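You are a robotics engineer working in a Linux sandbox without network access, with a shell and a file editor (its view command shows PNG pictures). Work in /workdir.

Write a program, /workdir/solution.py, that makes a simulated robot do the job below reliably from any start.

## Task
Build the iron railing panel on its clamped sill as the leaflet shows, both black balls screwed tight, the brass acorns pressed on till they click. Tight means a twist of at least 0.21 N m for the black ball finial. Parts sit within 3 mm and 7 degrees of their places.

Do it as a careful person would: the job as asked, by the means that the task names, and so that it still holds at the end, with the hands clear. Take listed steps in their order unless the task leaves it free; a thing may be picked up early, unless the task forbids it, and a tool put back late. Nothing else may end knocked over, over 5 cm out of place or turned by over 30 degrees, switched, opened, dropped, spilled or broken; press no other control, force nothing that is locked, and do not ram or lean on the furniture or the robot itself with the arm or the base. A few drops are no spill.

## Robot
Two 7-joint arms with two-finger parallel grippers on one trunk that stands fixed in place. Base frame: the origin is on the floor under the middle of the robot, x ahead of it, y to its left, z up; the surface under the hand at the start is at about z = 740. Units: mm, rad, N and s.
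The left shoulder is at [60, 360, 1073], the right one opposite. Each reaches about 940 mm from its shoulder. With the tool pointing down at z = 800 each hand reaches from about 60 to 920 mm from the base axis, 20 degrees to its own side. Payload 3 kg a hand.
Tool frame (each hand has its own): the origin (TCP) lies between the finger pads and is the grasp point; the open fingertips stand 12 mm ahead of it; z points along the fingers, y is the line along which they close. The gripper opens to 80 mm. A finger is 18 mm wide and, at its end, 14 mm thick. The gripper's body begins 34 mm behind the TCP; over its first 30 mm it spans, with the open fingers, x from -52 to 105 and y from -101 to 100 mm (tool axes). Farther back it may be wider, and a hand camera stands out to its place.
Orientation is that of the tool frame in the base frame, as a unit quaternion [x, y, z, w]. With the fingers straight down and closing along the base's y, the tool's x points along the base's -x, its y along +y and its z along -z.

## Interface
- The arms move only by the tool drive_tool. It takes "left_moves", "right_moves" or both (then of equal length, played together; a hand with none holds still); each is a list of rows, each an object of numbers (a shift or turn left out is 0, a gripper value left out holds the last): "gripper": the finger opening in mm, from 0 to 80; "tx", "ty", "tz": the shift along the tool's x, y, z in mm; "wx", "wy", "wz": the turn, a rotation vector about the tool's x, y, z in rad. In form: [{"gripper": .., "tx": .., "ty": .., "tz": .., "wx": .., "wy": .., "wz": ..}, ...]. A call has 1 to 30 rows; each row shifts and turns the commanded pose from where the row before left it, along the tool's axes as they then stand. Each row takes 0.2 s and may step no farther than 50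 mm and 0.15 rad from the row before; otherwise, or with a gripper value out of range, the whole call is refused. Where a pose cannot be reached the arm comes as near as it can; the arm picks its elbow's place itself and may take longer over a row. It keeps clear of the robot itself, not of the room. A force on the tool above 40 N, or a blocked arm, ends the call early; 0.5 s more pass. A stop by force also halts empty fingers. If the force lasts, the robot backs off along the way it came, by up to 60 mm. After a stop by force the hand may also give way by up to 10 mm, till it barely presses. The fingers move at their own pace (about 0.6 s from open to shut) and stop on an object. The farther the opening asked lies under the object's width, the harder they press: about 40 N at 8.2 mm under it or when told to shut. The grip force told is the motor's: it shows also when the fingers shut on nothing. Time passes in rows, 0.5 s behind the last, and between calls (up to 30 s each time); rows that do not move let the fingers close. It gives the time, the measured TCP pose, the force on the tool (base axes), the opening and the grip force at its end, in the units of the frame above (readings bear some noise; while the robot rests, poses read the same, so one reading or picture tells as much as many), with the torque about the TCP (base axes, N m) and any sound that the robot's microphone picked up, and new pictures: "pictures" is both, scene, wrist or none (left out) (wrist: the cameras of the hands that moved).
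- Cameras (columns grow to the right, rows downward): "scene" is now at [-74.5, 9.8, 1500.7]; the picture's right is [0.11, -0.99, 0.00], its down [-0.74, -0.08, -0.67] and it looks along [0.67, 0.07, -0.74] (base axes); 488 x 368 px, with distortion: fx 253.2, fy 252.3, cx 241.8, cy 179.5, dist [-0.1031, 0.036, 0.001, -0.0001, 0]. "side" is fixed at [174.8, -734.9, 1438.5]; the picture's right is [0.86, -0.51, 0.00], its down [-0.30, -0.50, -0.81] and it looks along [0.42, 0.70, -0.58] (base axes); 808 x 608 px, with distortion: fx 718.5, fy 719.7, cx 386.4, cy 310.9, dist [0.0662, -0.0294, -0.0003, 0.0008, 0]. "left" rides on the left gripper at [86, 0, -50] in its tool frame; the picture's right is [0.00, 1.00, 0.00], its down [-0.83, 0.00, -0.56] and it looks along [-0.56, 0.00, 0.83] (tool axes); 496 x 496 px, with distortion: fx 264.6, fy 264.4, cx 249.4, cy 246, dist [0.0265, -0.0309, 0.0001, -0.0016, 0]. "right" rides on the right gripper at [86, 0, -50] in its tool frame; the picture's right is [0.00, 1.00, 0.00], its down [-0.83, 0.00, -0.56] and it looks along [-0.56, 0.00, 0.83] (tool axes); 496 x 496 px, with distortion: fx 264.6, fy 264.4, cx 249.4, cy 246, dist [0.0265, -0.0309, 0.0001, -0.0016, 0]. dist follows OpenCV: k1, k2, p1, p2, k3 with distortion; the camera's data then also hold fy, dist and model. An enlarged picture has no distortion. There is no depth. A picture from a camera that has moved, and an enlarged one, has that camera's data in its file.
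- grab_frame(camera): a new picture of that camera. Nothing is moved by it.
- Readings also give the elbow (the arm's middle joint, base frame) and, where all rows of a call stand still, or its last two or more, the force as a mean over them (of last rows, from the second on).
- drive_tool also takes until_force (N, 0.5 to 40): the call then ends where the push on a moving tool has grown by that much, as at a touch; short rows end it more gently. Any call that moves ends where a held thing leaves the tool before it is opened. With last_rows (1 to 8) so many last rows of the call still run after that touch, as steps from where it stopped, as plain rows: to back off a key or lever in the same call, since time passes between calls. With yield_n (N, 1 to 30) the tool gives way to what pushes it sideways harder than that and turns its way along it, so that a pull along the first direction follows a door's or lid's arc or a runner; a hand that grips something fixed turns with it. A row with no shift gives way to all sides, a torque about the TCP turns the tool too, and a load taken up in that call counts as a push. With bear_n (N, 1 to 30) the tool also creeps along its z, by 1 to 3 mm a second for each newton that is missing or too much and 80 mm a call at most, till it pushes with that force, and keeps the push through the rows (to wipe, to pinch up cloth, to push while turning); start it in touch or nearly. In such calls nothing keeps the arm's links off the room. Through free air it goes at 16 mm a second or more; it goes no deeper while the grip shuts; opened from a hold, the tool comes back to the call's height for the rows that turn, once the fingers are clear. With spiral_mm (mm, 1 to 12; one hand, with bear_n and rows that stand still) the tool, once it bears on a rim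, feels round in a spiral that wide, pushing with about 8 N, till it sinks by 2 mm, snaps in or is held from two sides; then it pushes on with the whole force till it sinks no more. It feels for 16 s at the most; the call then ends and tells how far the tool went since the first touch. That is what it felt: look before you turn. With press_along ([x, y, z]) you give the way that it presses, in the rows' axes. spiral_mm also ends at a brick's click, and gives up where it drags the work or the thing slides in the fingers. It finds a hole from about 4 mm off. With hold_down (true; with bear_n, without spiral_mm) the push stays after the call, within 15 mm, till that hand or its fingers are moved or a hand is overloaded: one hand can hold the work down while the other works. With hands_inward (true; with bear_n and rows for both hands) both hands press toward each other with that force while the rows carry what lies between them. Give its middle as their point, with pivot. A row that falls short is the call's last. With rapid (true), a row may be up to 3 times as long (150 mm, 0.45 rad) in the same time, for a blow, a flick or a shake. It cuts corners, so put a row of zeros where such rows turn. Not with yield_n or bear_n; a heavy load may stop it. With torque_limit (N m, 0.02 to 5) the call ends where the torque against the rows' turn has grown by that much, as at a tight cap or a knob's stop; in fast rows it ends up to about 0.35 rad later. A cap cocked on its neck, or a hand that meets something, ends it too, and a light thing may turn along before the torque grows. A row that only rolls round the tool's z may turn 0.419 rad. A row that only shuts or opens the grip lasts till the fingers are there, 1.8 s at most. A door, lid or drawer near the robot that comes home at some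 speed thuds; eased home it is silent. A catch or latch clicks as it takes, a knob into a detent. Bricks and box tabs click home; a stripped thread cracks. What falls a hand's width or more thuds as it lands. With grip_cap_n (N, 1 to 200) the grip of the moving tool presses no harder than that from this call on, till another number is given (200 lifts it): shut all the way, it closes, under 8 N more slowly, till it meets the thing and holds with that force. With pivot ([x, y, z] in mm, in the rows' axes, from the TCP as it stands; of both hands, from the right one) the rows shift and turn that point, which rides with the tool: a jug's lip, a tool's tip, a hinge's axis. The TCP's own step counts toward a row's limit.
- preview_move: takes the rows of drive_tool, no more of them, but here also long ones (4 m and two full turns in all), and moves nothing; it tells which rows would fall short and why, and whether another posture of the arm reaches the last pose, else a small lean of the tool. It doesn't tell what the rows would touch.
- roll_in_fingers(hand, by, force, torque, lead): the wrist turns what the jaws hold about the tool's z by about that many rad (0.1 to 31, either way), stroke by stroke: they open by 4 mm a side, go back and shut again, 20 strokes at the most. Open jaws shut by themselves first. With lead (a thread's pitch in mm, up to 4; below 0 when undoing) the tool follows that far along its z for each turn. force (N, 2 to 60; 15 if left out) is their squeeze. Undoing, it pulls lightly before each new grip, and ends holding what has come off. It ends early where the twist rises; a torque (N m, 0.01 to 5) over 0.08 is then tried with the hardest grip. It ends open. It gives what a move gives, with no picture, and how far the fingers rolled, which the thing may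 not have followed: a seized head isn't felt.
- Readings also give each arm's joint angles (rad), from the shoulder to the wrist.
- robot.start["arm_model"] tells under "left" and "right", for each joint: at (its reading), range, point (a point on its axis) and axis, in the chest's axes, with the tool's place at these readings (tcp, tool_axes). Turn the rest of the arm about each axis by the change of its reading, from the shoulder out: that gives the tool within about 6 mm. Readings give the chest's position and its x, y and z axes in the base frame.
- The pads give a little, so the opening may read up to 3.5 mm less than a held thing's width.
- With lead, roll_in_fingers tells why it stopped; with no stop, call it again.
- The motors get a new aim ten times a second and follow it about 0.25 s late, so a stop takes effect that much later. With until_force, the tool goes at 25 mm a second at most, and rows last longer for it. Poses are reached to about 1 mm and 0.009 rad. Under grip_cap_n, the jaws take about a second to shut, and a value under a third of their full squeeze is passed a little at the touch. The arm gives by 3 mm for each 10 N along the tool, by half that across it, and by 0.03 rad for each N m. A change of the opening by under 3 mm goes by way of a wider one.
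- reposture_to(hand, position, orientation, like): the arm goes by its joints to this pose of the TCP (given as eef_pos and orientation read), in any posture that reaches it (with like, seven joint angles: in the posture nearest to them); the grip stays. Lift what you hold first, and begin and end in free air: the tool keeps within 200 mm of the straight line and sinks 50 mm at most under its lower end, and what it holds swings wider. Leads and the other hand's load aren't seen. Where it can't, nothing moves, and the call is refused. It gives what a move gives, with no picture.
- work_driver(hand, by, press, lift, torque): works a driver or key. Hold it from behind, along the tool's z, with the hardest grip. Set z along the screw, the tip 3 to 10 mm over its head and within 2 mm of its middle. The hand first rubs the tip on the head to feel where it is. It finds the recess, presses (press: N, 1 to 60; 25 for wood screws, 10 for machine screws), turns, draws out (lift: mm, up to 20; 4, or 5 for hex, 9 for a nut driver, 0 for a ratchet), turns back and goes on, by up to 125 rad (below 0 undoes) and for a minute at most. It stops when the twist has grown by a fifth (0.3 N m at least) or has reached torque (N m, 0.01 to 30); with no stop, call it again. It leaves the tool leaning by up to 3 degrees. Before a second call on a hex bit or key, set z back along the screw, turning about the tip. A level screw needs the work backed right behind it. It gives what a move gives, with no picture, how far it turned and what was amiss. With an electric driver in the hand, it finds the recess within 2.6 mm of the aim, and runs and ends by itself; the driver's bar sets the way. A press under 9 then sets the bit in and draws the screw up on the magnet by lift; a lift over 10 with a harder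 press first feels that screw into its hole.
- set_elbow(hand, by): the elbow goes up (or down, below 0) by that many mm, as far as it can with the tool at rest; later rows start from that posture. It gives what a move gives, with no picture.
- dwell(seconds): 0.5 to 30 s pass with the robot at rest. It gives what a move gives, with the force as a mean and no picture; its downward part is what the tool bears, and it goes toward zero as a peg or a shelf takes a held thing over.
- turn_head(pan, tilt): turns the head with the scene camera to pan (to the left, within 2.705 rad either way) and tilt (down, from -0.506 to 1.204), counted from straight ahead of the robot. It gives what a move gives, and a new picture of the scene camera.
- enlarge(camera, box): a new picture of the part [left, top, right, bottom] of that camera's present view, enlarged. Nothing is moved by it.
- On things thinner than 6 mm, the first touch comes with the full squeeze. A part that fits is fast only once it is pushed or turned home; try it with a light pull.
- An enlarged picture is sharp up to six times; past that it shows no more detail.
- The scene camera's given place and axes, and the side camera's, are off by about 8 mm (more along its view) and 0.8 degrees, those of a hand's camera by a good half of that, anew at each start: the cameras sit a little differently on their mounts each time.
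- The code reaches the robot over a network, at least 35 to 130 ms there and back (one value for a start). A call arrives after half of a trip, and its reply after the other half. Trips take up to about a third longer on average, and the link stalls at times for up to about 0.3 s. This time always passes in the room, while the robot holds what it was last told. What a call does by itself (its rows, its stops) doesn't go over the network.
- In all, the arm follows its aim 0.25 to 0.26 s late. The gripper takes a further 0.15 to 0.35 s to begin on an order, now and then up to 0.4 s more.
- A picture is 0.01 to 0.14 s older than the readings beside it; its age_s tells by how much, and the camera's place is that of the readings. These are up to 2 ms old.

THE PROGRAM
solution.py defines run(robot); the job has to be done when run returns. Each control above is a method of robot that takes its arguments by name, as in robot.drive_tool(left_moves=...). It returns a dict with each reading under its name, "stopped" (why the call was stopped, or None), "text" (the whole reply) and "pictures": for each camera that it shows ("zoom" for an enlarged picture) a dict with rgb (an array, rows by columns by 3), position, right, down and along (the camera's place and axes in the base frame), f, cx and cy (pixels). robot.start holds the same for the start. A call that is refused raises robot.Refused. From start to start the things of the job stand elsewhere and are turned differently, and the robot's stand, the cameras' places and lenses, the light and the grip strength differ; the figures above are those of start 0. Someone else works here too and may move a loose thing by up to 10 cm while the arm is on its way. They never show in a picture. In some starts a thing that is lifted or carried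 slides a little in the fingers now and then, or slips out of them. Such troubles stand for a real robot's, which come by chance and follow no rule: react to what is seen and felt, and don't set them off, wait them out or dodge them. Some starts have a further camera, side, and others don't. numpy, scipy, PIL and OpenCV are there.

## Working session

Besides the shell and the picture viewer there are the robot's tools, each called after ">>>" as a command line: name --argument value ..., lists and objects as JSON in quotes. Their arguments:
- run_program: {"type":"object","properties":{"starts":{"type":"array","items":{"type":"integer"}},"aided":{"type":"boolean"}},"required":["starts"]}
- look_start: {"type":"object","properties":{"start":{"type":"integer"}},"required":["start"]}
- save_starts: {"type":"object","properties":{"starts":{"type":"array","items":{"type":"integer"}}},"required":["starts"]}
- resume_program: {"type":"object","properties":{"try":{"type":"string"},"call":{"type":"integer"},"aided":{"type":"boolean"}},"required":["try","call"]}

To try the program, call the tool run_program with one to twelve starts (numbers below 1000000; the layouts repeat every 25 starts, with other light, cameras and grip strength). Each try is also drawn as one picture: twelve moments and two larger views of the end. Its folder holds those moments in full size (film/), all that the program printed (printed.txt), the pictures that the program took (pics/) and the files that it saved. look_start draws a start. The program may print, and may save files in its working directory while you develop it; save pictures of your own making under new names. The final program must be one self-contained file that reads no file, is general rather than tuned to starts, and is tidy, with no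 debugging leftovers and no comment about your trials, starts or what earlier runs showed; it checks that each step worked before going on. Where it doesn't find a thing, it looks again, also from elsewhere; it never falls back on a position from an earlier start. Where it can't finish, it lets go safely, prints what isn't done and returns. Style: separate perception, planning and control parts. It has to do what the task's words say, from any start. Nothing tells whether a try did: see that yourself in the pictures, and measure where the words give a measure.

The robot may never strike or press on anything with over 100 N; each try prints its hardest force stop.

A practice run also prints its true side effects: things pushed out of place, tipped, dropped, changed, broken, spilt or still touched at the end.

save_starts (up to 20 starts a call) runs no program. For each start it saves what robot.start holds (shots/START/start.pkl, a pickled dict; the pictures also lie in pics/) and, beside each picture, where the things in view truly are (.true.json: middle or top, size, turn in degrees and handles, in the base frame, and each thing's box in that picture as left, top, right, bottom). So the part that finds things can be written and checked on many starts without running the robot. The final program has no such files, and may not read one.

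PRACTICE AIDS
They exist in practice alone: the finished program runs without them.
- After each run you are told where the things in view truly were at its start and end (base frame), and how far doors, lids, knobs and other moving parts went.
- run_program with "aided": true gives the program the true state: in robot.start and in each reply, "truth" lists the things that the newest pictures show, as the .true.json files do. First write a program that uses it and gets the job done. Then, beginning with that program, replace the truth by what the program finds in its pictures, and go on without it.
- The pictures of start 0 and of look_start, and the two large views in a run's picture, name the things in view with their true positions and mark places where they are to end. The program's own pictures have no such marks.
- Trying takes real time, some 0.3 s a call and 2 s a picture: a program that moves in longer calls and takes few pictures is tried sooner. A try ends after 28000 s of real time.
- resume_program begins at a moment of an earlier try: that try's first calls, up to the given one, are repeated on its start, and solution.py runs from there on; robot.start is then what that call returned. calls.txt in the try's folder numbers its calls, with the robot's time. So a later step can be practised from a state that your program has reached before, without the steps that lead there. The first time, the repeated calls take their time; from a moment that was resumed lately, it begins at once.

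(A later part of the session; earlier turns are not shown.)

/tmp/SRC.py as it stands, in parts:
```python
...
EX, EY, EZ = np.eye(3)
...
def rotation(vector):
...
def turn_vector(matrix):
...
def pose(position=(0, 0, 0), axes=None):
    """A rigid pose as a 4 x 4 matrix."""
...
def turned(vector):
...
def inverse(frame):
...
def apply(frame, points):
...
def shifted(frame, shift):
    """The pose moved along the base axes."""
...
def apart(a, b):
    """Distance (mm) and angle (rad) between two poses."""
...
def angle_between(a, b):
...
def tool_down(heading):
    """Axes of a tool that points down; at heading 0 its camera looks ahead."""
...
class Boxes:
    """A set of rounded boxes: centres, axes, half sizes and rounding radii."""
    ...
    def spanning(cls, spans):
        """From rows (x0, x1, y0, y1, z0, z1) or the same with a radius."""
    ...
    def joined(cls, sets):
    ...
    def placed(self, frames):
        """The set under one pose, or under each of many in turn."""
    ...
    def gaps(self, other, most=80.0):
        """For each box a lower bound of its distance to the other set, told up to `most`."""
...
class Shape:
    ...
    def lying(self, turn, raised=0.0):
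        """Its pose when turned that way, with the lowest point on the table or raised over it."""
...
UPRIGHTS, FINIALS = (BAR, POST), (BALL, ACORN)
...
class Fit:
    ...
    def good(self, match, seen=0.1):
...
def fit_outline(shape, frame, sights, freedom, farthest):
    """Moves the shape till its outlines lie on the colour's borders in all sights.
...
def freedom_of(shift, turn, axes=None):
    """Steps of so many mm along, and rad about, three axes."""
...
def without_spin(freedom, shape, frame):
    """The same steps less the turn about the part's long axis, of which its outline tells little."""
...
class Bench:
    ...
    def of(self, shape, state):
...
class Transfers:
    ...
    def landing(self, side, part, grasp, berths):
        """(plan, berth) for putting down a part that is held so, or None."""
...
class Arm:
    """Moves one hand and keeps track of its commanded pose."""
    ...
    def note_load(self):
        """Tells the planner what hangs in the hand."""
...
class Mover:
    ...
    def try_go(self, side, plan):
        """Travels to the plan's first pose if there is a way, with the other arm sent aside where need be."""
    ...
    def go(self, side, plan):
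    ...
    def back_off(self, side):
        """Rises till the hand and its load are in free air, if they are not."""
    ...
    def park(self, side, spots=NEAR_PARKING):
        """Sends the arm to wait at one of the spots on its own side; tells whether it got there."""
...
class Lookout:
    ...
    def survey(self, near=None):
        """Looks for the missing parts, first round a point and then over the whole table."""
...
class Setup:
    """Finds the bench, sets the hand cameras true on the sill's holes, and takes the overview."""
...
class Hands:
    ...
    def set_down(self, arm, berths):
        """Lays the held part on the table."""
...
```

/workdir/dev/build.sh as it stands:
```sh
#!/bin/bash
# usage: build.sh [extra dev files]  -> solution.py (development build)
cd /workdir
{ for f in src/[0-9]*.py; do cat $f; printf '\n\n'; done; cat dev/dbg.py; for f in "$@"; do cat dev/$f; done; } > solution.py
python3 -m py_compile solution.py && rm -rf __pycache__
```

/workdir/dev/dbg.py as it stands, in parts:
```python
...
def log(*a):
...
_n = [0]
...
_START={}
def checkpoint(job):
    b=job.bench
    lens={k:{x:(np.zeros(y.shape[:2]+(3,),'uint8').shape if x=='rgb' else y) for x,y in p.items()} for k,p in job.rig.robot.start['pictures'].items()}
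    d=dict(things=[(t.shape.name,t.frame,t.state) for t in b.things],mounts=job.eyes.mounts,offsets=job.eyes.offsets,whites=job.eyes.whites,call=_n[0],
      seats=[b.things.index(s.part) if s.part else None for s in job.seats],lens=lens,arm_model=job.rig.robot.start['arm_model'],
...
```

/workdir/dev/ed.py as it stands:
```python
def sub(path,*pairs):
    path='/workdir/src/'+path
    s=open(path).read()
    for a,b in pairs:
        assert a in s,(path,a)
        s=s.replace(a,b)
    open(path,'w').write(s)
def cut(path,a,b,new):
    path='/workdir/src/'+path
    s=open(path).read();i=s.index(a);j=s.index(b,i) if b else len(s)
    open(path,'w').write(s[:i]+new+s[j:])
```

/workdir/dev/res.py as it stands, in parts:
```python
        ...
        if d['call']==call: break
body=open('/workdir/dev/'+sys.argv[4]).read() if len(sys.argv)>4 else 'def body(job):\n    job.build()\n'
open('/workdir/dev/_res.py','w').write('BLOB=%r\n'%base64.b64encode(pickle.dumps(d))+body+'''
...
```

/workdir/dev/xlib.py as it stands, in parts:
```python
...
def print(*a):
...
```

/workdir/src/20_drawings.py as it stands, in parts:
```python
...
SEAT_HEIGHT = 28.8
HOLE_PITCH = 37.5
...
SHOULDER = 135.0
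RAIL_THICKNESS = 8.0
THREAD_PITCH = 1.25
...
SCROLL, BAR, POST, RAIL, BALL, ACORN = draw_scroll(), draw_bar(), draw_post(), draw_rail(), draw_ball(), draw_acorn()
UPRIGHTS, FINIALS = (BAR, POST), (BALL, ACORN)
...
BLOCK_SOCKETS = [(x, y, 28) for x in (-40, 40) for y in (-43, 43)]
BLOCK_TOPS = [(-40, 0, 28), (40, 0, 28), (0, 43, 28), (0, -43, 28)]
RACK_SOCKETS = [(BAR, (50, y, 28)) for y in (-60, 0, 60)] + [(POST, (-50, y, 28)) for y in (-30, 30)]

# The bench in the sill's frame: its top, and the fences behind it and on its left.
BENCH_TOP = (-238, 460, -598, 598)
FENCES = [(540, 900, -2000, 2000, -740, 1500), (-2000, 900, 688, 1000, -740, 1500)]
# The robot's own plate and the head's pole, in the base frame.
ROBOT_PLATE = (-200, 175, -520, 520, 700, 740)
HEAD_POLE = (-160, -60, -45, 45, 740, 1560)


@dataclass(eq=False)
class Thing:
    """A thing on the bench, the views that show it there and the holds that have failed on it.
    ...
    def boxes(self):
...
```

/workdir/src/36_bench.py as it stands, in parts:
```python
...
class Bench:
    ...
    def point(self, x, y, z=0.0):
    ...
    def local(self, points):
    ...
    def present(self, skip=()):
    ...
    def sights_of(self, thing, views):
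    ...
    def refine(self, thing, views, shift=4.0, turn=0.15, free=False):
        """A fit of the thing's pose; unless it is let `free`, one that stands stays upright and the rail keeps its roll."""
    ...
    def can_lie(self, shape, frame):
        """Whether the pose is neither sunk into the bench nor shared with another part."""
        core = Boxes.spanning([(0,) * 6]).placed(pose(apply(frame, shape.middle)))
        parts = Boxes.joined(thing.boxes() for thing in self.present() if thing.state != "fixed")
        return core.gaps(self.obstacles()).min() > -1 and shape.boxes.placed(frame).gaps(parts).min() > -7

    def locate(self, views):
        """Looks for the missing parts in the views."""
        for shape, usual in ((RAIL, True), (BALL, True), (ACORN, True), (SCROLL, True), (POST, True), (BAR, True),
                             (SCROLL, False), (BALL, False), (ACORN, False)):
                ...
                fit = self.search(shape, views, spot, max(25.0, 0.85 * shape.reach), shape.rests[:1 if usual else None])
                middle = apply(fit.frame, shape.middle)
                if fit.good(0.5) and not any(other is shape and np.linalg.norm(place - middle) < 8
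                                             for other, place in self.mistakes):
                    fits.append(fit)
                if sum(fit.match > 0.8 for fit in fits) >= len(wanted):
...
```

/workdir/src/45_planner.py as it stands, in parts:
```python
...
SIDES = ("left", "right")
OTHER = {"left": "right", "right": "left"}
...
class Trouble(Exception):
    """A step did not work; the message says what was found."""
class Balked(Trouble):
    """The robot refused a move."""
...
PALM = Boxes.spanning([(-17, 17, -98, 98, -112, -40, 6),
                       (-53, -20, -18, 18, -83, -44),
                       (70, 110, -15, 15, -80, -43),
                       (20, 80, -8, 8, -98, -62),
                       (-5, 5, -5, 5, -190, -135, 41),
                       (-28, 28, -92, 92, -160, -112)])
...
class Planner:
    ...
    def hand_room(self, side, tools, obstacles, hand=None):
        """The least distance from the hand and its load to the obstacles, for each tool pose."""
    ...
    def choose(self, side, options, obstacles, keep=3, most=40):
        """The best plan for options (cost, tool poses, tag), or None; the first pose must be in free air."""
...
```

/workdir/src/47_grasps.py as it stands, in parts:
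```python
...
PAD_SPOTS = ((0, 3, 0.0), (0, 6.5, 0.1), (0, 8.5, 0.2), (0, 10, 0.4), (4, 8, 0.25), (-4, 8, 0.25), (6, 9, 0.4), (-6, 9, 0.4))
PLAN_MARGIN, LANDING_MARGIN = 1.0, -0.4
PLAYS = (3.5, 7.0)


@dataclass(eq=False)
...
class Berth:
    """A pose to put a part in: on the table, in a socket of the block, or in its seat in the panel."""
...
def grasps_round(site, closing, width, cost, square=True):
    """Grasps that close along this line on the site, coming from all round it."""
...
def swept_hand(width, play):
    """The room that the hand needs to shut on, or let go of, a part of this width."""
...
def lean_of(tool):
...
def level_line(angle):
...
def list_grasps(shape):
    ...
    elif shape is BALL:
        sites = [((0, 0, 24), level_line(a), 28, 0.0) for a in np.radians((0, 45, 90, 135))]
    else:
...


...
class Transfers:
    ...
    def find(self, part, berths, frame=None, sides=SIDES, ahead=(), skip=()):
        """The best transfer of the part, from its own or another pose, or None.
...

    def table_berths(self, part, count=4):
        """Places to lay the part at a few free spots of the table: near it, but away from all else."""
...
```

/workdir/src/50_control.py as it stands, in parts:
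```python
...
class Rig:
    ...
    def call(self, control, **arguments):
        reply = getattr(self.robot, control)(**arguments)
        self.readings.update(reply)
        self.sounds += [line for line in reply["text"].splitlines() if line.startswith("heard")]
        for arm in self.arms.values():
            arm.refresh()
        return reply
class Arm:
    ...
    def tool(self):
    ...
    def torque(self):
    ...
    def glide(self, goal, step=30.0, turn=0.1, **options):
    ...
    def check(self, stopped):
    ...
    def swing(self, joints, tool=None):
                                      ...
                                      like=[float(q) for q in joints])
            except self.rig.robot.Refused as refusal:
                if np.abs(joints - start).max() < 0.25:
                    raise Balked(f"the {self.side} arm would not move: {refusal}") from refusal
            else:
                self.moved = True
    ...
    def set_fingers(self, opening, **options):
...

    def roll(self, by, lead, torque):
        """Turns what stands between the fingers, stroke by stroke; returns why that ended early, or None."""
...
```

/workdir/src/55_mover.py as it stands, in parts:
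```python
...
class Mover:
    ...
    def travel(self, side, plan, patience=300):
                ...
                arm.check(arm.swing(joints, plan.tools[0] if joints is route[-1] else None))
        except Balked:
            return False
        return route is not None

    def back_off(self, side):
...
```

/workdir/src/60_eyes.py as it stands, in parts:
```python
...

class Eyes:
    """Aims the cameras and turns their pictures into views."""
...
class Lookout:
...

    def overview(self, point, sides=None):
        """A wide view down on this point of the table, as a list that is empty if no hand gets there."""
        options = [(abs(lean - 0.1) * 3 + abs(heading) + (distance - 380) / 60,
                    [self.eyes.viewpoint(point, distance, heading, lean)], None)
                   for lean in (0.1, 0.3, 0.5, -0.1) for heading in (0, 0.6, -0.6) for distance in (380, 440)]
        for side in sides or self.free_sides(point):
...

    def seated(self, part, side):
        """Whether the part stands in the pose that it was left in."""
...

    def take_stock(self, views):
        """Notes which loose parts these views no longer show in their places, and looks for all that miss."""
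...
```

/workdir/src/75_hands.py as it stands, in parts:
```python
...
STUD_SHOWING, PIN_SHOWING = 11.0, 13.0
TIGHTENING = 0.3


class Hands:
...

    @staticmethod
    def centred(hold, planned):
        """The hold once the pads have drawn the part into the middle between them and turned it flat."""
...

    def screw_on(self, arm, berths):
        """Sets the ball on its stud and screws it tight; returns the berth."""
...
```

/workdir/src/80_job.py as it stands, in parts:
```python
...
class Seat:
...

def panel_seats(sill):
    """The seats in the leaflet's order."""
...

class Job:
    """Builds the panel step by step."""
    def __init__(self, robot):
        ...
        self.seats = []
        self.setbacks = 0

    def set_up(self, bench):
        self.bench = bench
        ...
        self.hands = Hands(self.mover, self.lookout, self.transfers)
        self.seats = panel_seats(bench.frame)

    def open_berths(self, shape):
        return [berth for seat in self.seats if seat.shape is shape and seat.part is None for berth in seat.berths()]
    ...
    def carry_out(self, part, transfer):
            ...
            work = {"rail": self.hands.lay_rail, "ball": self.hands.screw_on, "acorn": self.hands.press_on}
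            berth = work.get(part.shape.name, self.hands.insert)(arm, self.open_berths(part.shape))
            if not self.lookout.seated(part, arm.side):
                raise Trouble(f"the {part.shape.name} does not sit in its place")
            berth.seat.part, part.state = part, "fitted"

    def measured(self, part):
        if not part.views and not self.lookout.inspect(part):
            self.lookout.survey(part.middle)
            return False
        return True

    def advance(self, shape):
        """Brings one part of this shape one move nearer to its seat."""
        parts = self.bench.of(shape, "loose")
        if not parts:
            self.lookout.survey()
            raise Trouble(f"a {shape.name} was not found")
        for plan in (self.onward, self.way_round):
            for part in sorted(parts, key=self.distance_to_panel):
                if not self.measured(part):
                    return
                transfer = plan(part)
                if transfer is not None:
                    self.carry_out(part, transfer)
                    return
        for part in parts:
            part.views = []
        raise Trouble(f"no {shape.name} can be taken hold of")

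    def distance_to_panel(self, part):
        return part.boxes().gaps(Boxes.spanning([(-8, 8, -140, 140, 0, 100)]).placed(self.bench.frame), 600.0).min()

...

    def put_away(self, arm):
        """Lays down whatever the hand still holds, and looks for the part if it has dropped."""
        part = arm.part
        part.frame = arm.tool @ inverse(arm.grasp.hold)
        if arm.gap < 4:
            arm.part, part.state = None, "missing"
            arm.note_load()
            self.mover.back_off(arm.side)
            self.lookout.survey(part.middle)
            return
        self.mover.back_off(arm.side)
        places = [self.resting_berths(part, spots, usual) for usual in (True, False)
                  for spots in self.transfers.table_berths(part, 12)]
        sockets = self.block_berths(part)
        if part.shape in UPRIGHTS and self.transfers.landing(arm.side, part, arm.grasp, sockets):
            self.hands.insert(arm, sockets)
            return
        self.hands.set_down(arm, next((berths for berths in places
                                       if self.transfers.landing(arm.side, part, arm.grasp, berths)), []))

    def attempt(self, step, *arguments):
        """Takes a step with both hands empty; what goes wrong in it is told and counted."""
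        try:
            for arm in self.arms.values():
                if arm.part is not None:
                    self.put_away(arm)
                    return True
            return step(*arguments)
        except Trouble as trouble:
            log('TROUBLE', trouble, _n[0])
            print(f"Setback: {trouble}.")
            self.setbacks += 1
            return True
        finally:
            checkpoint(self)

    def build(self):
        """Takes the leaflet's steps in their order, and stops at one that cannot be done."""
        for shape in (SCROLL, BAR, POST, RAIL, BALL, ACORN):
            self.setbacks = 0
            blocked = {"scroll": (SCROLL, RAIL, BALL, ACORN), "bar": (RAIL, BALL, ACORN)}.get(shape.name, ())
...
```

```bash
cd /workdir; cp -r src /tmp/src_before_squaring; cat > /tmp/e.py <<'E'
import sys; sys.path.insert(0,'/workdir/dev')
from ed import *
sub('20_drawings.py',
("""RACK_SOCKETS = [(BAR, (50, y, 28)) for y in (-60, 0, 60)] + [(POST, (-50, y, 28)) for y in (-30, 30)]
""","""RACK_SOCKETS = [(BAR, (50, y, 28)) for y in (-60, 0, 60)] + [(POST, (-50, y, 28)) for y in (-30, 30)]
SOCKETS = {"sill": [(0, HOLE_PITCH * hole, SEAT_HEIGHT) for hole in range(-4, 5)],
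           "rack": [socket for _, socket in RACK_SOCKETS], "block": BLOCK_SOCKETS}

# The leaflet's steps: the part, the holes of the sill that it goes in or over, and its height.
RAIL_TOP = SEAT_HEIGHT + SHOULDER + RAIL_THICKNESS
STEPS = ((SCROLL, (-3, -1, 1, 3), SEAT_HEIGHT), (BAR, (-2, 0, 2), SEAT_HEIGHT), (POST, (-4, 4), SEAT_HEIGHT),
         (RAIL, (0,), RAIL_TOP - RAIL_THICKNESS / 2), (BALL, (-4, 4), RAIL_TOP), (ACORN, (-2, 0, 2), RAIL_TOP))
PANEL = [(shape, pose((0, HOLE_PITCH * hole, height))) for shape, holes, height in STEPS for hole in holes]
"""))
sub('36_bench.py',
('''    def locate(self, views):
        """Looks for the missing parts in the views."""
''','''    def perches(self, shape):
        """The poses in which such a part may stand off the table: in a socket, or on the panel."""
        if shape is RAIL or shape in FINIALS:
            return [shifted(self.frame @ place, EZ * lift) for other, place in PANEL if other is shape
                    for lift in range(0, 25 if shape is RAIL else 13, 4)]
        return [thing.frame @ pose(socket, rotation(EZ * turn)) for thing in self.things
                for socket in SOCKETS.get(thing.shape.name, ()) for turn in np.arange(0, shape.period, np.pi / 2)]

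    def mistaken(self, shape, frame, within):
        """Whether such a part has been looked for in vain at this place."""
        middle = apply(frame, shape.middle)
        return any(other is shape and np.linalg.norm(place - middle) < within for other, place in self.mistakes)

    def locate_perched(self, part, views):
        """Looks for a missing part on the perches near the place where it was last."""
        shape, fits = part.shape, []
        for frame in self.perches(shape):
            if apart(frame, part.frame)[0] < 200 and self.can_lie(shape, frame, 4.0) and not self.mistaken(shape, frame, 3.0):
                fits.append(self.refine(Thing(shape, frame), views, 2.0, 0.02))
                log('  perch', shape.name, self.local(frame[:3, 3]), '%.2f %.2f' % (fits[-1].seen, fits[-1].match))
        fits = [fit for fit in fits if fit.good(0.65, 0.15)]
        if fits:
            part.frame, part.state, part.views = max(fits, key=lambda fit: fit.match).frame, "loose", []

    def locate(self, views):
        """Looks for the missing parts in the views."""
        for part in self.things:
            if part.state == "missing":
                self.locate_perched(part, views)
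'''),
('''                middle = apply(fit.frame, shape.middle)
                if fit.good(0.5) and not any(other is shape and np.linalg.norm(place - middle) < 8
                                             for other, place in self.mistakes):
''','''                if fit.good(0.5) and not self.mistaken(shape, fit.frame, 8.0):
'''),
('''        parts = Boxes.joined(thing.boxes() for thing in self.present() if thing.state != "fixed")
        return core.gaps(self.obstacles()).min() > -1 and shape.boxes.placed(frame).gaps(parts).min() > -7
''','''        parts = Boxes.joined(thing.boxes() for thing in self.present() if thing.state != "fixed")
        return core.gaps(self.obstacles()).min() > -1 and shape.boxes.placed(frame).gaps(parts).min() > -7
'''))
sub('36_bench.py',('self.can_lie(shape, frame, 4.0)','self.vacant(shape, frame)'),
('''    def mistaken(self''','''    def vacant(self, shape, frame):
        """Whether no known part has its foot where this one would have it."""
        return all(apart(thing.frame, frame)[0] > 14 for thing in self.present()
                   if thing.state != "fixed" and (thing.shape is RAIL) == (shape is RAIL))

    def mistaken(self'''))

sub('45_planner.py')
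sub('47_grasps.py',
('''    def table_berths(self, part, count=4):''','''    def side_grip(self, post):
        """(side, plan) for sliding the fingers round a post of the panel from the side, or None."""
        obstacles, hand = self.bench.obstacles([post]), swept_hand(POST_WIDTH, PLAYS[-1])
        options = []
        for height, line in itertools.product((85, 100, 112), (EX, EY)):
            for grasp in grasps_round((0, 0, height), line, POST_WIDTH, 0.0)[::len(PAD_SPOTS)]:
                tools = np.array([post.frame @ grasp.hold @ pose((0, 0, -back)) for back in range(0, 81, 10)])
                if (0.8 < lean_of(tools[0]) < 1.6 and self.planner.hand_room(None, tools, obstacles, hand).min() > 2
                        and self.planner.hand_room(None, tools[:1], post.boxes(), PALM)[0] > 3):
                    options.append((lean_of(tools[0]), [tools[-1], tools[0]], None))
        plans = [(side, self.planner.choose(side, options, self.bench.obstacles())) for side in SIDES]
        return min((each for each in plans if each[1] is not None), key=lambda each: each[1].cost, default=None)

    def table_berths(self, part, count=4):'''),
("PLAYS = (3.5, 7.0)\n","PLAYS = (3.5, 7.0)\nPOST_WIDTH, FINIAL_WIDTH = 16, 28\n"),
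("level_line(a), 28, 0.0)","level_line(a), FINIAL_WIDTH, 0.0)"))

sub('50_control.py',
('''        reply = getattr(self.robot, control)(**arguments)
''','''        try:
            reply = getattr(self.robot, control)(**arguments)
        except self.robot.Refused as refusal:
            raise Balked(f"the robot refused {control}: {refusal}") from refusal
'''),
('''            except self.rig.robot.Refused as refusal:
                if np.abs(joints - start).max() < 0.25:
                    raise Balked(f"the {self.side} arm would not move: {refusal}") from refusal
''','''            except Balked:
                if np.abs(joints - start).max() < 0.25:
                    raise
'''))
cut('50_control.py','    def roll(self',None,'''    def roll(self, by, torque):
        """Turns what stands between the fingers along its thread; returns how far, and why that ended early."""
        reply = self.rig.call("roll_in_fingers", hand=self.side, by=by, force=20.0, torque=torque,
                              lead=float(np.sign(by)) * THREAD_PITCH)
        self.aim, self.moved = self.tool, True
        return abs(float(reply["fingers rolled"])), reply["stopped"]

    def twist(self, angle):
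        """Turns about the tool's z; returns the torque with which it then turns what it holds."""
        self.glide(self.aim @ turned(EZ * angle))
        return float(-self.torque @ self.tool[:3, 2])
''')

cut('60_eyes.py','    def seated(self','    def take_stock','''    def seated(self, part, side=None):
        """Whether the part stands in the pose that it was left in; a hand that is over it looks first."""
        views = []
        if side is not None:
            self.arms[side].open_wide()
            views.append(self.eyes.take(side, part.middle, part.shape.reach + 22))
        freedom = without_spin(freedom_of(3.0, 0.04), part.shape, part.frame)
        for _ in range(3):
            views += self.close_up(part, views)
            fit = fit_outline(part.shape, part.frame, self.bench.sights_of(part, views), freedom, 4.0)
            log('seated?', part.shape.name, [v.n for v in views], '%.2f %.2f' % (fit.seen, fit.match), fit.frame[:3, 3] - part.frame[:3, 3], 'lean %.3f' % angle_between(fit.frame[:3, 2], part.frame[:3, 2]))
            if len(views) > 1 and fit.good(0.5) and in_place(part.shape, fit.frame, part.frame):
                return True
        return False

    def doubted(self, parts):
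        """Those of the panel's parts that wide views of it do not show in their places."""
        views = [view for aside in (-70, 70) for view in self.overview(self.bench.point(0, aside, 90), lean=0.6)]
        fits = [self.bench.refine(part, views, 1.5, 0.02) for part in parts]
        log('review', [v.n for v in views], [(p.shape.name, '%.2f %.2f' % (f.seen, f.match)) for p, f in zip(parts, fits)])
        return [part for part, fit in zip(parts, fits) if not (fit.good(0.5) and in_place(part.shape, fit.frame, part.frame))]

''')
sub('60_eyes.py',
('''    def overview(self, point, sides=None):''','''    def overview(self, point, sides=None, lean=0.1):'''),
('''        options = [(abs(lean - 0.1) * 3 + abs(heading) + (distance - 380) / 60,
                    [self.eyes.viewpoint(point, distance, heading, lean)], None)
                   for lean in (0.1, 0.3, 0.5, -0.1) for heading in (0, 0.6, -0.6) for distance in (380, 440)]''',
'''        options = [(abs(tip) * 3 + abs(heading) + (distance - 380) / 60,
                    [self.eyes.viewpoint(point, distance, heading, lean + tip)], None)
                   for tip in (0, 0.2, 0.4, -0.2) for heading in (0, 0.6, -0.6) for distance in (380, 440)]'''),
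('''class Eyes:''','''def in_place(shape, frame, place):
    """Whether a part posed so sits in the place."""
    offset = frame[:3, 3] - place[:3, 3]
    lean = np.linalg.norm(np.cross(frame[:3, 2], place[:3, 2]))
    return (np.linalg.norm(offset[:2]) < (3.5 if shape in FINIALS else 2.5) and abs(offset[2]) < 2.5
            and lean < (0.02 if shape is RAIL else 0.1))


class Eyes:'''))

cut('75_hands.py','    def screw_on(self','    @staticmethod\n    def holds_fast','''    def reach_round(self, part):
        """Brings an open hand down round a finial that is on the panel; returns the arm and its plan."""
        transfer = self.transfers.find(part, [Berth("seat", part.frame)])
        if transfer is None:
            raise Trouble(f"no hand gets to the {part.shape.name} on the panel")
        arm, plan = self.arms[transfer.side], transfer.taking
        self.mover.park(OTHER[arm.side])
        arm.set_fingers(FINIAL_WIDTH + 2 * transfer.play)
        self.mover.go(arm.side, plan)
        if arm.lower(plan.tools[1], 5.0, beyond=0.0, step=5.0) > 2.5:
            arm.rise_clear(plan)
            raise Trouble(f"the fingers did not pass the {part.shape.name}")
        return arm, plan

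    def screw_on(self, arm, berths):
        """Sets the ball on its stud and runs it down till it is nearly snug; returns the berth."""
        for _ in range(3):
            plan, berth = self.line_up(arm, berths)
            self.mover.park(OTHER[arm.side])
            goal = berth.frame @ arm.grasp.hold
            short = arm.lower(goal, 4.0, step=2.0)
            log('ball short %.1f' % short, arm.force, arm.torque, arm.tool[:3, 3] - goal[:3, 3])
            if short < STUD_SHOWING - 1.0:
                self.hand_over(arm, berth.frame)
                turn = self.run_down(arm, goal, SNUG)
                if turn < FEWEST_TURNS:
                    arm.roll(-turn - np.pi, LOOSENING)
                    self.run_down(arm, goal, SNUG)
                arm.roll(-EASING, LOOSENING)
                arm.rise_clear(plan)
                return berth
            arm.rise_clear(plan)
        raise Trouble("the ball did not go onto its stud")

    @staticmethod
    def run_down(arm, goal, torque):
        """Rolls the ball down its thread till the twist rises to the torque; returns the angle."""
        total = 0.0
        for _ in range(6):
            turn, stopped = arm.roll(31.0, torque)
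            total += turn
            log('  rolled', arm.tool[:3, 3] - goal[:3, 3], stopped, turn, turn_vector(goal[:3, :3].T @ arm.tool[:3, :3]))
            if stopped:
                return total
            spin = turn_vector(goal[:3, :3].T @ arm.tool[:3, :3])[2]
            arm.check(arm.glide(goal @ turned(EZ * spin), 2.0))
            opening = arm.gap
            arm.set_fingers(0)
            there = abs(arm.gap - FINIAL_WIDTH) < 4
            arm.set_fingers(opening)
            if not there:
                raise Trouble("the ball is no longer on its stud")
        raise Trouble("the ball does not run down its thread")

    def square_up(self, post):
        """Pinches the post's flat faces, which turns it square in its hole; tells whether it resisted that."""
        grip = self.transfers.side_grip(post)
        if grip is None:
            return False
        arm, plan = self.arms[grip[0]], grip[1]
        opening = POST_WIDTH + 2 * PLAYS[-1]
        arm.set_fingers(opening)
        if not self.mover.try_go(arm.side, plan):
            return False
        resisted = False
        if arm.glide(plan.tools[1], 5.0, until_force=6.0) is None:
            arm.set_fingers(0)
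            resisted = abs(arm.torque[2]) > 0.4
            log('  squared', arm.side, arm.gap, arm.force, arm.torque, 'lean %.2f' % lean_of(arm.tool))
            arm.set_fingers(opening)
        arm.check(arm.glide(plan.tools[0], 12.0))
        return resisted

    def tighten(self, ball, post, exact):
        """Screws a ball that is on its stud tight.

        The post creeps round in its hole while the ball runs down, and is clamped once the ball
        is tight. So it is squared first, and with `exact` the ball is eased again if that was in vain."""
        askew = self.square_up(post)
        arm, plan = self.reach_round(ball)
        askew |= self.run_down(arm, plan.tools[1], TIGHTENING) > 2 * np.pi
        if askew and exact:
            arm.roll(-1.5 * EASING, LOOSENING)
        tight = not (askew and exact) and self.takes_twist(arm)
        arm.rise_clear(plan)
        if not tight:
            raise Trouble("the ball is not yet tight on a square post")

    @staticmethod
    def takes_twist(arm):
        """Twists the ball on by small steps; tells whether the wrist then feels it tight."""
        opening = arm.gap
        idle = np.mean([arm.twist(0.0) for _ in range(3)])
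        arm.set_fingers(0)
        twists = [0.0]
        while np.mean(twists[-2:]) < TIGHTENING and len(twists) < 40:
            twists.append(arm.twist(0.015) - idle)
        log('  twists', idle, arm.gap, np.array(twists))
        arm.set_fingers(opening)
        return np.mean(twists[-2:]) >= TIGHTENING

    def press_on(self, arm, berths):
        """Presses the acorn onto its pin till it clicks; returns the berth."""
        for _ in range(3):
            plan, berth = self.line_up(arm, berths)
            goal = berth.frame @ arm.grasp.hold
            arm.rig.sounds.clear()
            short = arm.lower(goal, 6.0, step=2.0)
            log('acorn short %.1f' % short, arm.force, arm.torque, arm.tool[:3, 3] - goal[:3, 3], arm.rig.sounds)
            if short < PIN_SHOWING - 4 and self.clicks(arm, goal):
                self.let_go(arm, plan, berth.frame)
                return berth
            arm.rise_clear(plan)
        raise Trouble("the acorn did not click onto its pin")

    def press_home(self, acorn):
        """Presses down an acorn that stands on its pin."""
        arm, plan = self.reach_round(acorn)
        opening = arm.gap
        arm.rig.sounds.clear()
        arm.set_fingers(0)
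        home = abs(arm.gap - FINIAL_WIDTH) < 4 and self.clicks(arm, plan.tools[1])
        arm.set_fingers(opening)
        arm.rise_clear(plan)
        if not home:
            raise Trouble("the acorn did not click onto its pin")

    def clicks(self, arm, goal):
        """Presses the acorn in the fingers down; tells whether it was heard to click, or else holds."""
        short = arm.lower(goal, 20.0, beyond=10.0, step=1.0)
        log('  pressed short %.1f' % short, arm.force, arm.rig.sounds)
        return any("snap" in sound or "click" in sound for sound in arm.rig.sounds) or self.holds_fast(arm, goal)

''')
sub('75_hands.py',("TIGHTENING = 0.3\n","SNUG, TIGHTENING, LOOSENING = 0.08, 0.3, 0.6\nFEWEST_TURNS, EASING = 18.0, 0.9\n"))
E
python3 /tmp/e.py; grep -n "fingers rolled" runs/015_start4/trace.txt | head -1 | cut -c1-100; cat runs/015_start4/out.txt | grep rolled | head -2
```

```text
82:604 235/77.2 1055.2 roll_in_fingers {'hand': 'left', 'by': 31.0, 'force': 20.0, 'torque': 0.3, 'l
  rolled [0.32 0.23 4.87] None 18.5 [-0.01 -0.01  2.8 ]
  rolled [ 0.62 -0.47 -1.83] None 15.708 [0.   0.02 2.81]
```

```bash
cd /workdir; cat > /tmp/e.py <<'E'
import sys; sys.path.insert(0,'/workdir/dev')
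from ed import *
cut('80_job.py','def panel_seats','class Job','')
sub('80_job.py',
("self.seats = panel_seats(bench.frame)","self.seats = [Seat(shape, bench.frame @ place) for shape, place in PANEL]"),
("        self.setbacks = 0\n\n    def set_up","        self.setbacks = self.fumbles = 0\n\n    def set_up"),
('''    def open_berths(self, shape):''','''    def begin(self):
        self.set_up(Setup(self.mover, self.eyes, self.lookout).run())

    def open_berths(self, shape):'''),
('''            berth = work.get(part.shape.name, self.hands.insert)(arm, self.open_berths(part.shape))
            if not self.lookout.seated(part, arm.side):
                raise Trouble(f"the {part.shape.name} does not sit in its place")
            berth.seat.part, part.state = part, "fitted"
''','''            berth = work.get(part.shape.name, self.hands.insert)(arm, self.open_berths(part.shape))
            if part.shape is BALL:
                self.make_fast(part, berth)
            else:
                self.confirm(part, berth, arm.side)

    def confirm(self, part, berth, side=None):
        if not self.lookout.seated(part, side):
            raise Trouble(f"the {part.shape.name} does not sit in its place")
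        berth.seat.part, part.state = part, "fitted"

    def berth_under(self, part):
        """The open berth that the part already sits in, or that a finial stands on, or None."""
        for berth in self.open_berths(part.shape):
            frame = part.frame
            if part.shape in FINIALS:
                frame = shifted(frame, -EZ * np.clip(frame[2, 3] - berth.frame[2, 3], 0, PIN_SHOWING - 3))
            if in_place(part.shape, frame, berth.frame) and (part.shape in FINIALS or apart(frame, berth.frame)[1] < 0.1):
                return berth
        return None

    def make_fast(self, part, berth):
        """Finishes the work on a part that is on its berth."""
        part.frame, part.views = berth.frame, []
        if part.shape is BALL:
            post = min(self.bench.of(POST, "fitted"), key=lambda post: np.linalg.norm(post.middle - part.middle))
            self.hands.tighten(part, post, exact=self.setbacks < 3)
        elif part.shape is ACORN:
            self.hands.press_home(part)
        self.confirm(part, berth)
'''),
('''        for plan in (self.onward, self.way_round):
            for part in sorted(parts, key=self.distance_to_panel):
                if not self.measured(part):
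                    return
''','''        for plan in (self.onward, self.way_round):
            for part in sorted(parts, key=self.distance_to_panel):
                if not self.measured(part):
                    return
                berth = self.berth_under(part)
                if berth is not None:
                    self.make_fast(part, berth)
                    return
'''),
("Boxes.spanning([(-8, 8, -140, 140, 0, 100)])","Boxes.spanning([(-8, 8, -140, 140, 0, 100)])"),
)
cut('80_job.py','    def put_away(self',None,'''    def put_away(self, arm):
        """Lays down whatever the hand still holds, and looks for the part if it has dropped."""
        part = arm.part
        part.frame = arm.tool @ inverse(arm.grasp.hold)
        self.fumbles += 1
        if arm.gap < 4:
            arm.part, part.state = None, "missing"
            arm.note_load()
            self.mover.back_off(arm.side)
            self.lookout.survey(part.middle)
            return
        self.mover.back_off(arm.side)
        sockets = self.block_berths(part)
        if part.shape in UPRIGHTS and self.fumbles < 3 and self.transfers.landing(arm.side, part, arm.grasp, sockets):
            self.hands.insert(arm, sockets)
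            return
        spots = self.transfers.table_berths(part, 12)
        hanging = [part.shape.lying(tool_down(0) @ arm.grasp.hold[:3, :3].T, raised) for raised in (0, 4, 8)]
        places = [self.resting_berths(part, each, usual) for usual in (True, False) for each in spots]
        places += [[Berth("table", spot.frame @ rest) for spot in each] for rest in hanging for each in spots]
        self.hands.set_down(arm, next((berths for berths in places
                                       if self.transfers.landing(arm.side, part, arm.grasp, berths)), []))

    def attempt(self, step, *arguments):
        """Takes a step with both hands empty and in free air; whatever goes wrong in it is told and counted."""
        try:
            for arm in self.arms.values():
                if arm.part is not None:
                    self.put_away(arm)
                    return True
                self.mover.back_off(arm.side)
            self.fumbles = 0
            return step(*arguments)
        except Exception as trouble:
            log('TROUBLE', trouble, _n[0], '' if isinstance(trouble, Trouble) else traceback.format_exc())
            print(f"Setback: {trouble}.")
            self.setbacks += 1
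            return True
        finally:
            checkpoint(self)

    def persist(self, step, *arguments, tries=3):
        """Attempts a step till it tells of nothing more to do."""
        for _ in range(tries):
            if not self.attempt(step, *arguments):
                return

    def take_step(self, shape):
        """Fits all parts of this shape; tells whether that worked."""
        blocked = {"scroll": (SCROLL, RAIL, BALL, ACORN), "bar": (RAIL, BALL, ACORN)}.get(shape.name, ())
        self.setbacks = 0
        for _ in range(12):
            if not self.open_berths(shape) or self.setbacks > 5 or not self.attempt(self.make_room, blocked):
                break
        self.setbacks = 0
        for _ in range(40):
            if self.open_berths(shape) and self.setbacks <= 10:
                self.attempt(self.advance, shape)
        return not self.open_berths(shape)

    def review(self):
        """Looks the panel over, and opens the seats whose parts are no longer in place."""
        doubted = self.lookout.doubted([seat.part for seat in self.seats if seat.part is not None])
        for seat in self.seats:
            if seat.part in doubted and not self.lookout.seated(seat.part):
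                seat.part.state, seat.part = "loose", None

    def build(self):
        """Takes the leaflet's steps in their order, with a review before the rail closes the panel and at the end."""
        self.persist(self.begin)
        order = [shape for shape, _, _ in STEPS]
        for shapes in (order[:3], order) if self.seats else ():
            for _ in range(3):
                if not all(self.take_step(shape) for shape in shapes):
                    return
                self.persist(self.review)
                if not any(self.open_berths(shape) for shape in shapes):
                    break
            else:
                return

    def withdraw(self):
        for side in SIDES:
            self.mover.park(side)

    def leave(self):
        """Lays down what is still held, takes the hands clear and tells how far the job got."""
        self.persist(self.withdraw, tries=6)
        if not self.seats:
            print("Not done: the bench could not be measured, so nothing was built.")
        elif all(seat.part is not None for seat in self.seats):
            print("The panel is built.")
        else:
            names = [seat.shape.name for seat in self.seats if seat.part is None]
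            print("Not done: " + ", ".join(f"{names.count(name)} x {name}" for name in dict.fromkeys(names)) + " not fitted.")


def run(robot):
    job = Job(robot)
    job.build()
    job.leave()
''')
sub('../dev/dbg.py',("def checkpoint(job):\n    b=job.bench\n","def checkpoint(job):\n    b=job.bench\n    if b is None: return\n"))
E
python3 /tmp/e.py; cat > dev/b3.py <<'E'
def truth(job,tag):
    t=[]
    for cam in ('scene','right','left'):
        t=job.rig.robot.grab_frame(camera=cam).get('truth') or []
        t=[(x['name'][:5],x['centre'],x['yaw'],x['tilt']) for x in t if ('post' in x['name'] or 'ball' in x['name']) and x['centre'][2]>800]
        if len(t)>=3: break
    log('   TRUTH',tag,t)
def body(job):
    _roll=Arm.roll
    def roll(self,by,torque):
        r=_roll(self,by,torque);truth(job,(by,torque,r));return r
    Arm.roll=roll
    job.take_step(BALL);truth(job,'balls')
    job.review()
    job.take_step(ACORN)
    job.review()
    job.leave()
E
python3 dev/res.py 15 4 576 b3.py
```

```text
(no output)
```

>>> resume_program --try "015_start4" --call 576 --aided true

```text
start 4: the program ran to its end; ended at 1853 s after 326 calls; force stops 0; side effects: none; picture: runs/018_start4/film.png
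truly, at the start (base frame, mm): twisted bar middle [605.0, 315.0, 835.0], turned -90.0 degrees; twisted bar middle [605.0, 255.0, 835.0], turned -90.0 degrees; twisted bar middle [605.0, 195.0, 835.0], turned -90.0 degrees; plain end post middle [505.0, 285.0, 834.0], turned -90.0 degrees; plain end post middle [505.0, 225.0, 834.0], turned -90.0 degrees; heart scroll middle [528.0, -223.0, 767.0], turned 68.0 degrees; heart scroll middle [471.0, -354.0, 748.0], turned -129.0 degrees; heart scroll middle [371.0, -271.0, 748.0], turned -177.0 degrees; heart scroll middle [683.0, -308.0, 748.0], turned 9.0 degrees; punched top rail middle [406.0, 2.0, 755.0], turned -94.0 degrees; black ball finial middle [645.0, 51.0, 759.0], turned -9.0 degrees; black ball finial middle [404.0, 333.0, 759.0], turned 57.0 degrees; brass acorn finial middle [517.0, -28.0, 761.0], turned -33.0 degrees; brass acorn finial middle [432.0, -517.0, 761.0], turned -34.0 degrees; brass acorn finial middle [473.0, -448.0, 761.0], turned -5.0 degrees; leaflet middle [862.0, -161.0, 873.0], turned -91.0 degrees
truly, at the end (base frame, mm): twisted bar middle [565.0, -5.0, 836.0], turned -90.0 degrees; twisted bar middle [565.0, -80.0, 836.0], turned -90.0 degrees; twisted bar middle [565.0, -155.0, 836.0], turned -91.0 degrees; plain end post middle [565.0, -230.0, 835.0], turned -92.0 degrees; plain end post middle [565.0, 70.0, 835.0], turned -97.0 degrees; heart scroll middle [565.0, 32.0, 793.0], turned -91.0 degrees; heart scroll middle [565.0, -192.0, 793.0], turned -90.0 degrees; heart scroll middle [565.0, -117.0, 793.0], turned -90.0 degrees; heart scroll middle [565.0, -42.0, 793.0], turned 89.0 degrees; punched top rail middle [565.0, -80.0, 908.0], turned -90.0 degrees; black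 ball finial middle [565.0, -230.0, 931.0], turned -46.0 degrees; black ball finial middle [565.0, 70.0, 931.0], turned 42.0 degrees; brass acorn finial middle [565.0, -156.0, 934.0], turned -48.0 degrees; brass acorn finial middle [565.0, -4.0, 934.0], turned 156.0 degrees; brass acorn finial middle [565.0, -80.0, 934.0], turned -165.0 degrees
Setback: the acorn is no longer where it was.
The panel is built.
```

```bash
cd /workdir; cat runs/018_start4/out.txt | cut -c1-330
```

```text
-- call 576 t 949.4 real 101 cpu 1
inspect ball [0, 1] 1.00 0.91 [185.1  224.81  19.  ] (0.3664365905774011, 0.0033210068916945195)
transfer ball [185.1  224.81  19.  ] -> seat [   0.  -150.   171.8] left width 28 cost 1.25 leans 0.00 0.00
still there ball 2 1.00 0.93 0.3
grip ball left short 0.3 gap 28.4 of 28.0 [ 0.2  0.  -0.5] lean 0.00
  unturned 0.97
held ball [3, 4] 0.57 0.97 slide [ 0.26  0.29 -0.54] turn [0. 0. 0.]
ball short 8.0 [ 1.1 -0.3 -2.9] [-0.02  0.02  0.  ] [0.04 0.27 8.04]
   TRUTH (31.0, 0.08, (16.406, None)) [('plain', [565.0, -230.0, 835.0], -97.0, 0), ('plain', [565.0, 70.0, 835.0], -90.0, 0), ('black', [565.0, -230.0, 935.0], 116.0, 0)]
  rolled [ 0.34 -0.13  4.74] None 16.406 [0.01 0.01 0.69]
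   TRUTH (31.0, 0.08, (17.802, None)) [('plain', [565.0, -230.0, 835.0], -97.0, 0), ('plain', [565.0, 70.0, 835.0], -90.0, 0), ('black', [565.0, -230.0, 932.0], 175.0, 0)]
  rolled [ 0.74 -0.23 -2.76] None 17.802 [-0.    0.01  2.79]
   TRUTH (31.0, 0.08, (3.56, 'the twist at the wrist rose to the torque asked for')) [('plain', [565.0, -230.0, 835.0], -97.0, 0), ('plain', [565.0, 70.0, 835.0], -90.0, 0), ('black', [565.0, -230.0, 931.0], -39.0, 0)]
  rolled [ 0.34 -0.23 -0.36] the twist at the wrist rose to the torque asked for 3.56 [ 0.    0.01 -0.85]
   TRUTH (-0.9, 0.6, (0.908, None)) [('plain', [565.0, -230.0, 835.0], -94.0, 0), ('plain', [565.0, 70.0, 835.0], -90.0, 0), ('black', [565.0, -230.0, 931.0], 13.0, 0)]
  squared right 15.5 [0.6 0.  0.1] [-0.01  0.02 -0.02] lean 1.31
   TRUTH (31.0, 0.3, (3.037, 'the twist at the wrist rose to the torque asked for')) [('plain', [564.0, -230.0, 835.0], -92.0, 1), ('plain', [565.0, 70.0, 835.0], -90.0, 0), ('black', [563.0, -230.0, 931.0], -46.0, 1)]
  rolled [-2.16 -0.58  0.16] the twist at the wrist rose to the torque asked for 3.037 [ 0.   -0.    0.03]
  twists -0.013399027257911984 28.5 [0.   0.16 0.2  0.37 0.44]
seated? ball [5] 0.54 0.81 [-0.62  0.36  2.82] lean 0.012
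seated? ball [5, 6] 0.51 0.70 [1.53 0.   0.61] lean 0.015
-- call 646 t 1275.5 real 536 cpu 5
inspect ball [7, 8] 1.00 0.87 [-161.19  412.38   19.  ] (0.5591208071022232, 0.04988314377436319)
transfer ball [-161.19  412.38   19.  ] -> seat [  0.  150.  171.8] left width 28 cost 1.32 leans 0.00 0.00
still there ball 9 1.00 0.91 0.5
grip ball left short -0.2 gap 28.3 of 28.0 [0.2 0.2 0.2] lean 0.00
  unturned 0.96
held ball [10, 11] 0.53 0.96 slide [ 0.3   0.35 -0.38] turn [0. 0. 0.]
ball short 8.1 [-0.2  0.9  0.1] [-0.01  0.02 -0.05] [ 0.57 -0.03  8.08]
   TRUTH (31.0, 0.08, (16.249, None)) [('plain', [565.0, -230.0, 835.0], -92.0, 0), ('plain', [565.0, 70.0, 835.0], -97.0, 0), ('black', [565.0, -230.0, 931.0], -46.0, 0), ('black', [565.0, 70.0, 935.0], -141.0, 0)]
  rolled [-0.23 -0.23  5.58] None 16.249 [-0.01  0.01 -2.62]
   TRUTH (31.0, 0.08, (12.584, None)) [('plain', [565.0, -230.0, 835.0], -92.0, 0), ('plain', [565.0, 70.0, 835.0], -97.0, 0), ('black', [565.0, -230.0, 931.0], -46.0, 0), ('black', [565.0, 70.0, 933.0], -141.0, 0)]
  rolled [-0.13  0.27 -2.82] None 12.584 [-0.01  0.02 -2.61]
   TRUTH (31.0, 0.08, (8.587, 'the twist at the wrist rose to the torque asked for')) [('plain', [565.0, -230.0, 835.0], -92.0, 0), ('plain', [565.0, 70.0, 835.0], -97.0, 0), ('black', [564.0, -230.0, 931.0], -46.0, 0), ('black', [564.0, 70.0, 931.0], 58.0, 0)]
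  rolled [-0.33 -0.23 -0.32] the twist at the wrist rose to the torque asked for 8.587 [-0.01 -0.01  2.31]
   TRUTH (-0.9, 0.6, (0.908, None)) [('plain', [565.0, -230.0, 835.0], -92.0, 0), ('plain', [565.0, 70.0, 835.0], -84.0, 0), ('black', [565.0, -230.0, 931.0], -46.0, 0), ('black', [565.0, 70.0, 931.0], 110.0, 0)]
  squared left 15.8 [0.9 0.4 0.6] [ 0.02  0.01 -0.01] lean 1.31
   TRUTH (31.0, 0.3, (2.164, 'the twist at the wrist rose to the torque asked for')) [('plain', [565.0, -230.0, 835.0], -92.0, 0), ('plain', [565.0, 70.0, 835.0], -98.0, 0), ('black', [565.0, -230.0, 931.0], -46.0, 0), ('black', [565.0, 70.0, 931.0], 44.0, 0)]
  rolled [-0.48 -0.18  0.36] the twist at the wrist rose to the torque asked for 2.164 [ 0.   -0.    2.37]
  twists 0.003333266672132884 28.5 [0.   0.21 0.32 0.3 ]
seated? ball [12] 0.51 0.81 [-2.15  0.05  1.93] lean 0.001
seated? ball [12, 13] 0.50 0.70 [ 0.13  0.09 -0.12] lean 0.012
-- call 715 t 1571.1 real 941 cpu 9
   TRUTH balls [('plain', [565.0, -230.0, 835.0], -92.0, 0), ('plain', [565.0, 70.0, 835.0], -98.0, 0), ('black', [565.0, -230.0, 931.0], -46.0, 0), ('black', [565.0, 70.0, 931.0], 42.0, 0)]
review [14, 15] [('scroll', '0.49 0.97'), ('scroll', '0.56 0.98'), ('scroll', '0.58 0.98'), ('scroll', '0.49 0.98'), ('bar', '0.16 0.88'), ('bar', '0.12 0.96'), ('bar', '0.17 0.82'), ('post', '0.49 1.00'), ('post', '0.47 1.00'), ('rail', '0.53 1.00'), ('ball', '0.31 0.88'), ('ball', '0.34 0.87')]
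-- call 723 t 1581.0 real 952 cpu 10
inspect acorn [16, 17] 1.00 0.77 [ -91.94 -368.19   21.3 ] (0.09339526765978888, 0.0)
transfer acorn [ -91.94 -368.19   21.3 ] -> seat [  0.  -75.  171.8] right width 28 cost 1.00 leans 0.00 0.00
still there acorn 18 1.00 0.80 0.7
grip acorn right short 0.1 gap 27.8 of 28.0 [-0.3 -0.9 -0.9] lean 0.00
  unturned 0.64
held acorn [19, 20] 0.76 0.64 slide [-0.36  0.64  0.03] turn [0. 0. 0.]
acorn short 0.4 [-1.2  0.5 -1.7] [0.02 0.03 0.03] [-0.33  0.15  0.37] ['heard: snap']
  pressed short 0.6 [-3.2 -1.7 16.7] ['heard: snap']
seated? acorn [21, 22] 1.00 0.89 [0.37 0.47 0.88] lean 0.002
-- call 764 t 1652.4 real 1033 cpu 13
inspect acorn [23, 24] 1.00 0.73 [-132.61 -436.33   21.3 ] (0.6852247729168716, 0.0)
transfer acorn [-132.61 -436.33   21.3 ] -> seat [  0.  -75.  171.8] right width 28 cost 1.04 leans 0.00 0.00
still there acorn 25 1.00 0.00 0.0
TROUBLE the acorn is no longer where it was 778 
-- call 778 t 1675.9 real 1055 cpu 14
inspect acorn [26, 27, 28] 1.00 0.00 [-132.61 -436.33   21.3 ] (0.0, 0.0)
  again 0.00 0.00 [-565.02   79.51 -718.84]
  found? acorn [-214.24 -418.06   21.3 ] 1.00 0.69
-- call 797 t 1702.8 real 1083 cpu 15
inspect acorn [31, 32] 1.00 0.87 [235.03 374.01  21.3 ] (0.7870254056179741, 0.0)
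transfer acorn [235.03 374.01  21.3 ] -> seat [  0.  -75.  171.8] left width 28 cost 0.85 leans 0.00 0.00
still there acorn 33 1.00 0.89 0.2
grip acorn left short 0.8 gap 27.7 of 28.0 [-0.6  0.8 -0.7] lean 0.00
  unturned 0.64
held acorn [34, 35] 0.79 0.64 slide [ 0.03 -0.24 -0.36] turn [0. 0. 0.]
acorn short 0.9 [-0.3 -0.9 -2.4] [-0.04 -0.16 -0.01] [-0.16  0.69  0.86] ['heard: snap']
  pressed short 0.8 [-2.6  4.  16.1] ['heard: snap']
seated? acorn [36, 37] 1.00 0.73 [-0.32 -0.33  0.94] lean 0.004
-- call 831 t 1758.1 real 1143 cpu 18
inspect acorn [38, 39, 40] 1.00 0.24 [-214.76 -418.31   21.3 ] (0.6010912320333163, 0.0)
  again 1.00 0.87 [-214.15 -419.86   14.89]
transfer acorn [-214.15 -419.86   14.89] -> seat [  0.   75.  171.8] right width 28 cost 8.25 leans 0.34 1.57
still there acorn 41 1.00 0.87 1.0
grip acorn right short 0.3 gap 27.5 of 28.0 [-0.5  0.5  0.1] lean 0.33
  unturned 0.61
held acorn [42, 43] 0.64 0.61 slide [-1.17  0.46  0.44] turn [0. 0. 0.]
acorn short -0.4 [ 0.8  0.5 -4.6] [-0.04 -0.03  0.  ] [ 0.2  -0.24 -0.44] ['heard: snap']
  pressed short -0.3 [-1.1  0.3 -0.3] ['heard: snap']
seated? acorn [44, 45] 1.00 0.84 [0.16 0.36 1.12] lean 0.004
-- call 883 t 1841.9 real 1239 cpu 22
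review [46, 47] [('scroll', '0.49 0.98'), ('scroll', '0.58 0.97'), ('scroll', '0.58 0.97'), ('scroll', '0.50 0.97'), ('bar', '0.17 0.91'), ('bar', '0.14 0.91'), ('bar', '0.14 0.89'), ('post', '0.48 1.00'), ('post', '0.48 1.00'), ('rail', '0.39 0.99'), ('ball', '0.30 0.88'), ('ball', '0.31 0.86'), ('acorn', '1.00 0.90'), ('acorn'
-- call 891 t 1853.5 real 1250 cpu 24
time 1250.2215807437897 23.776388779
```

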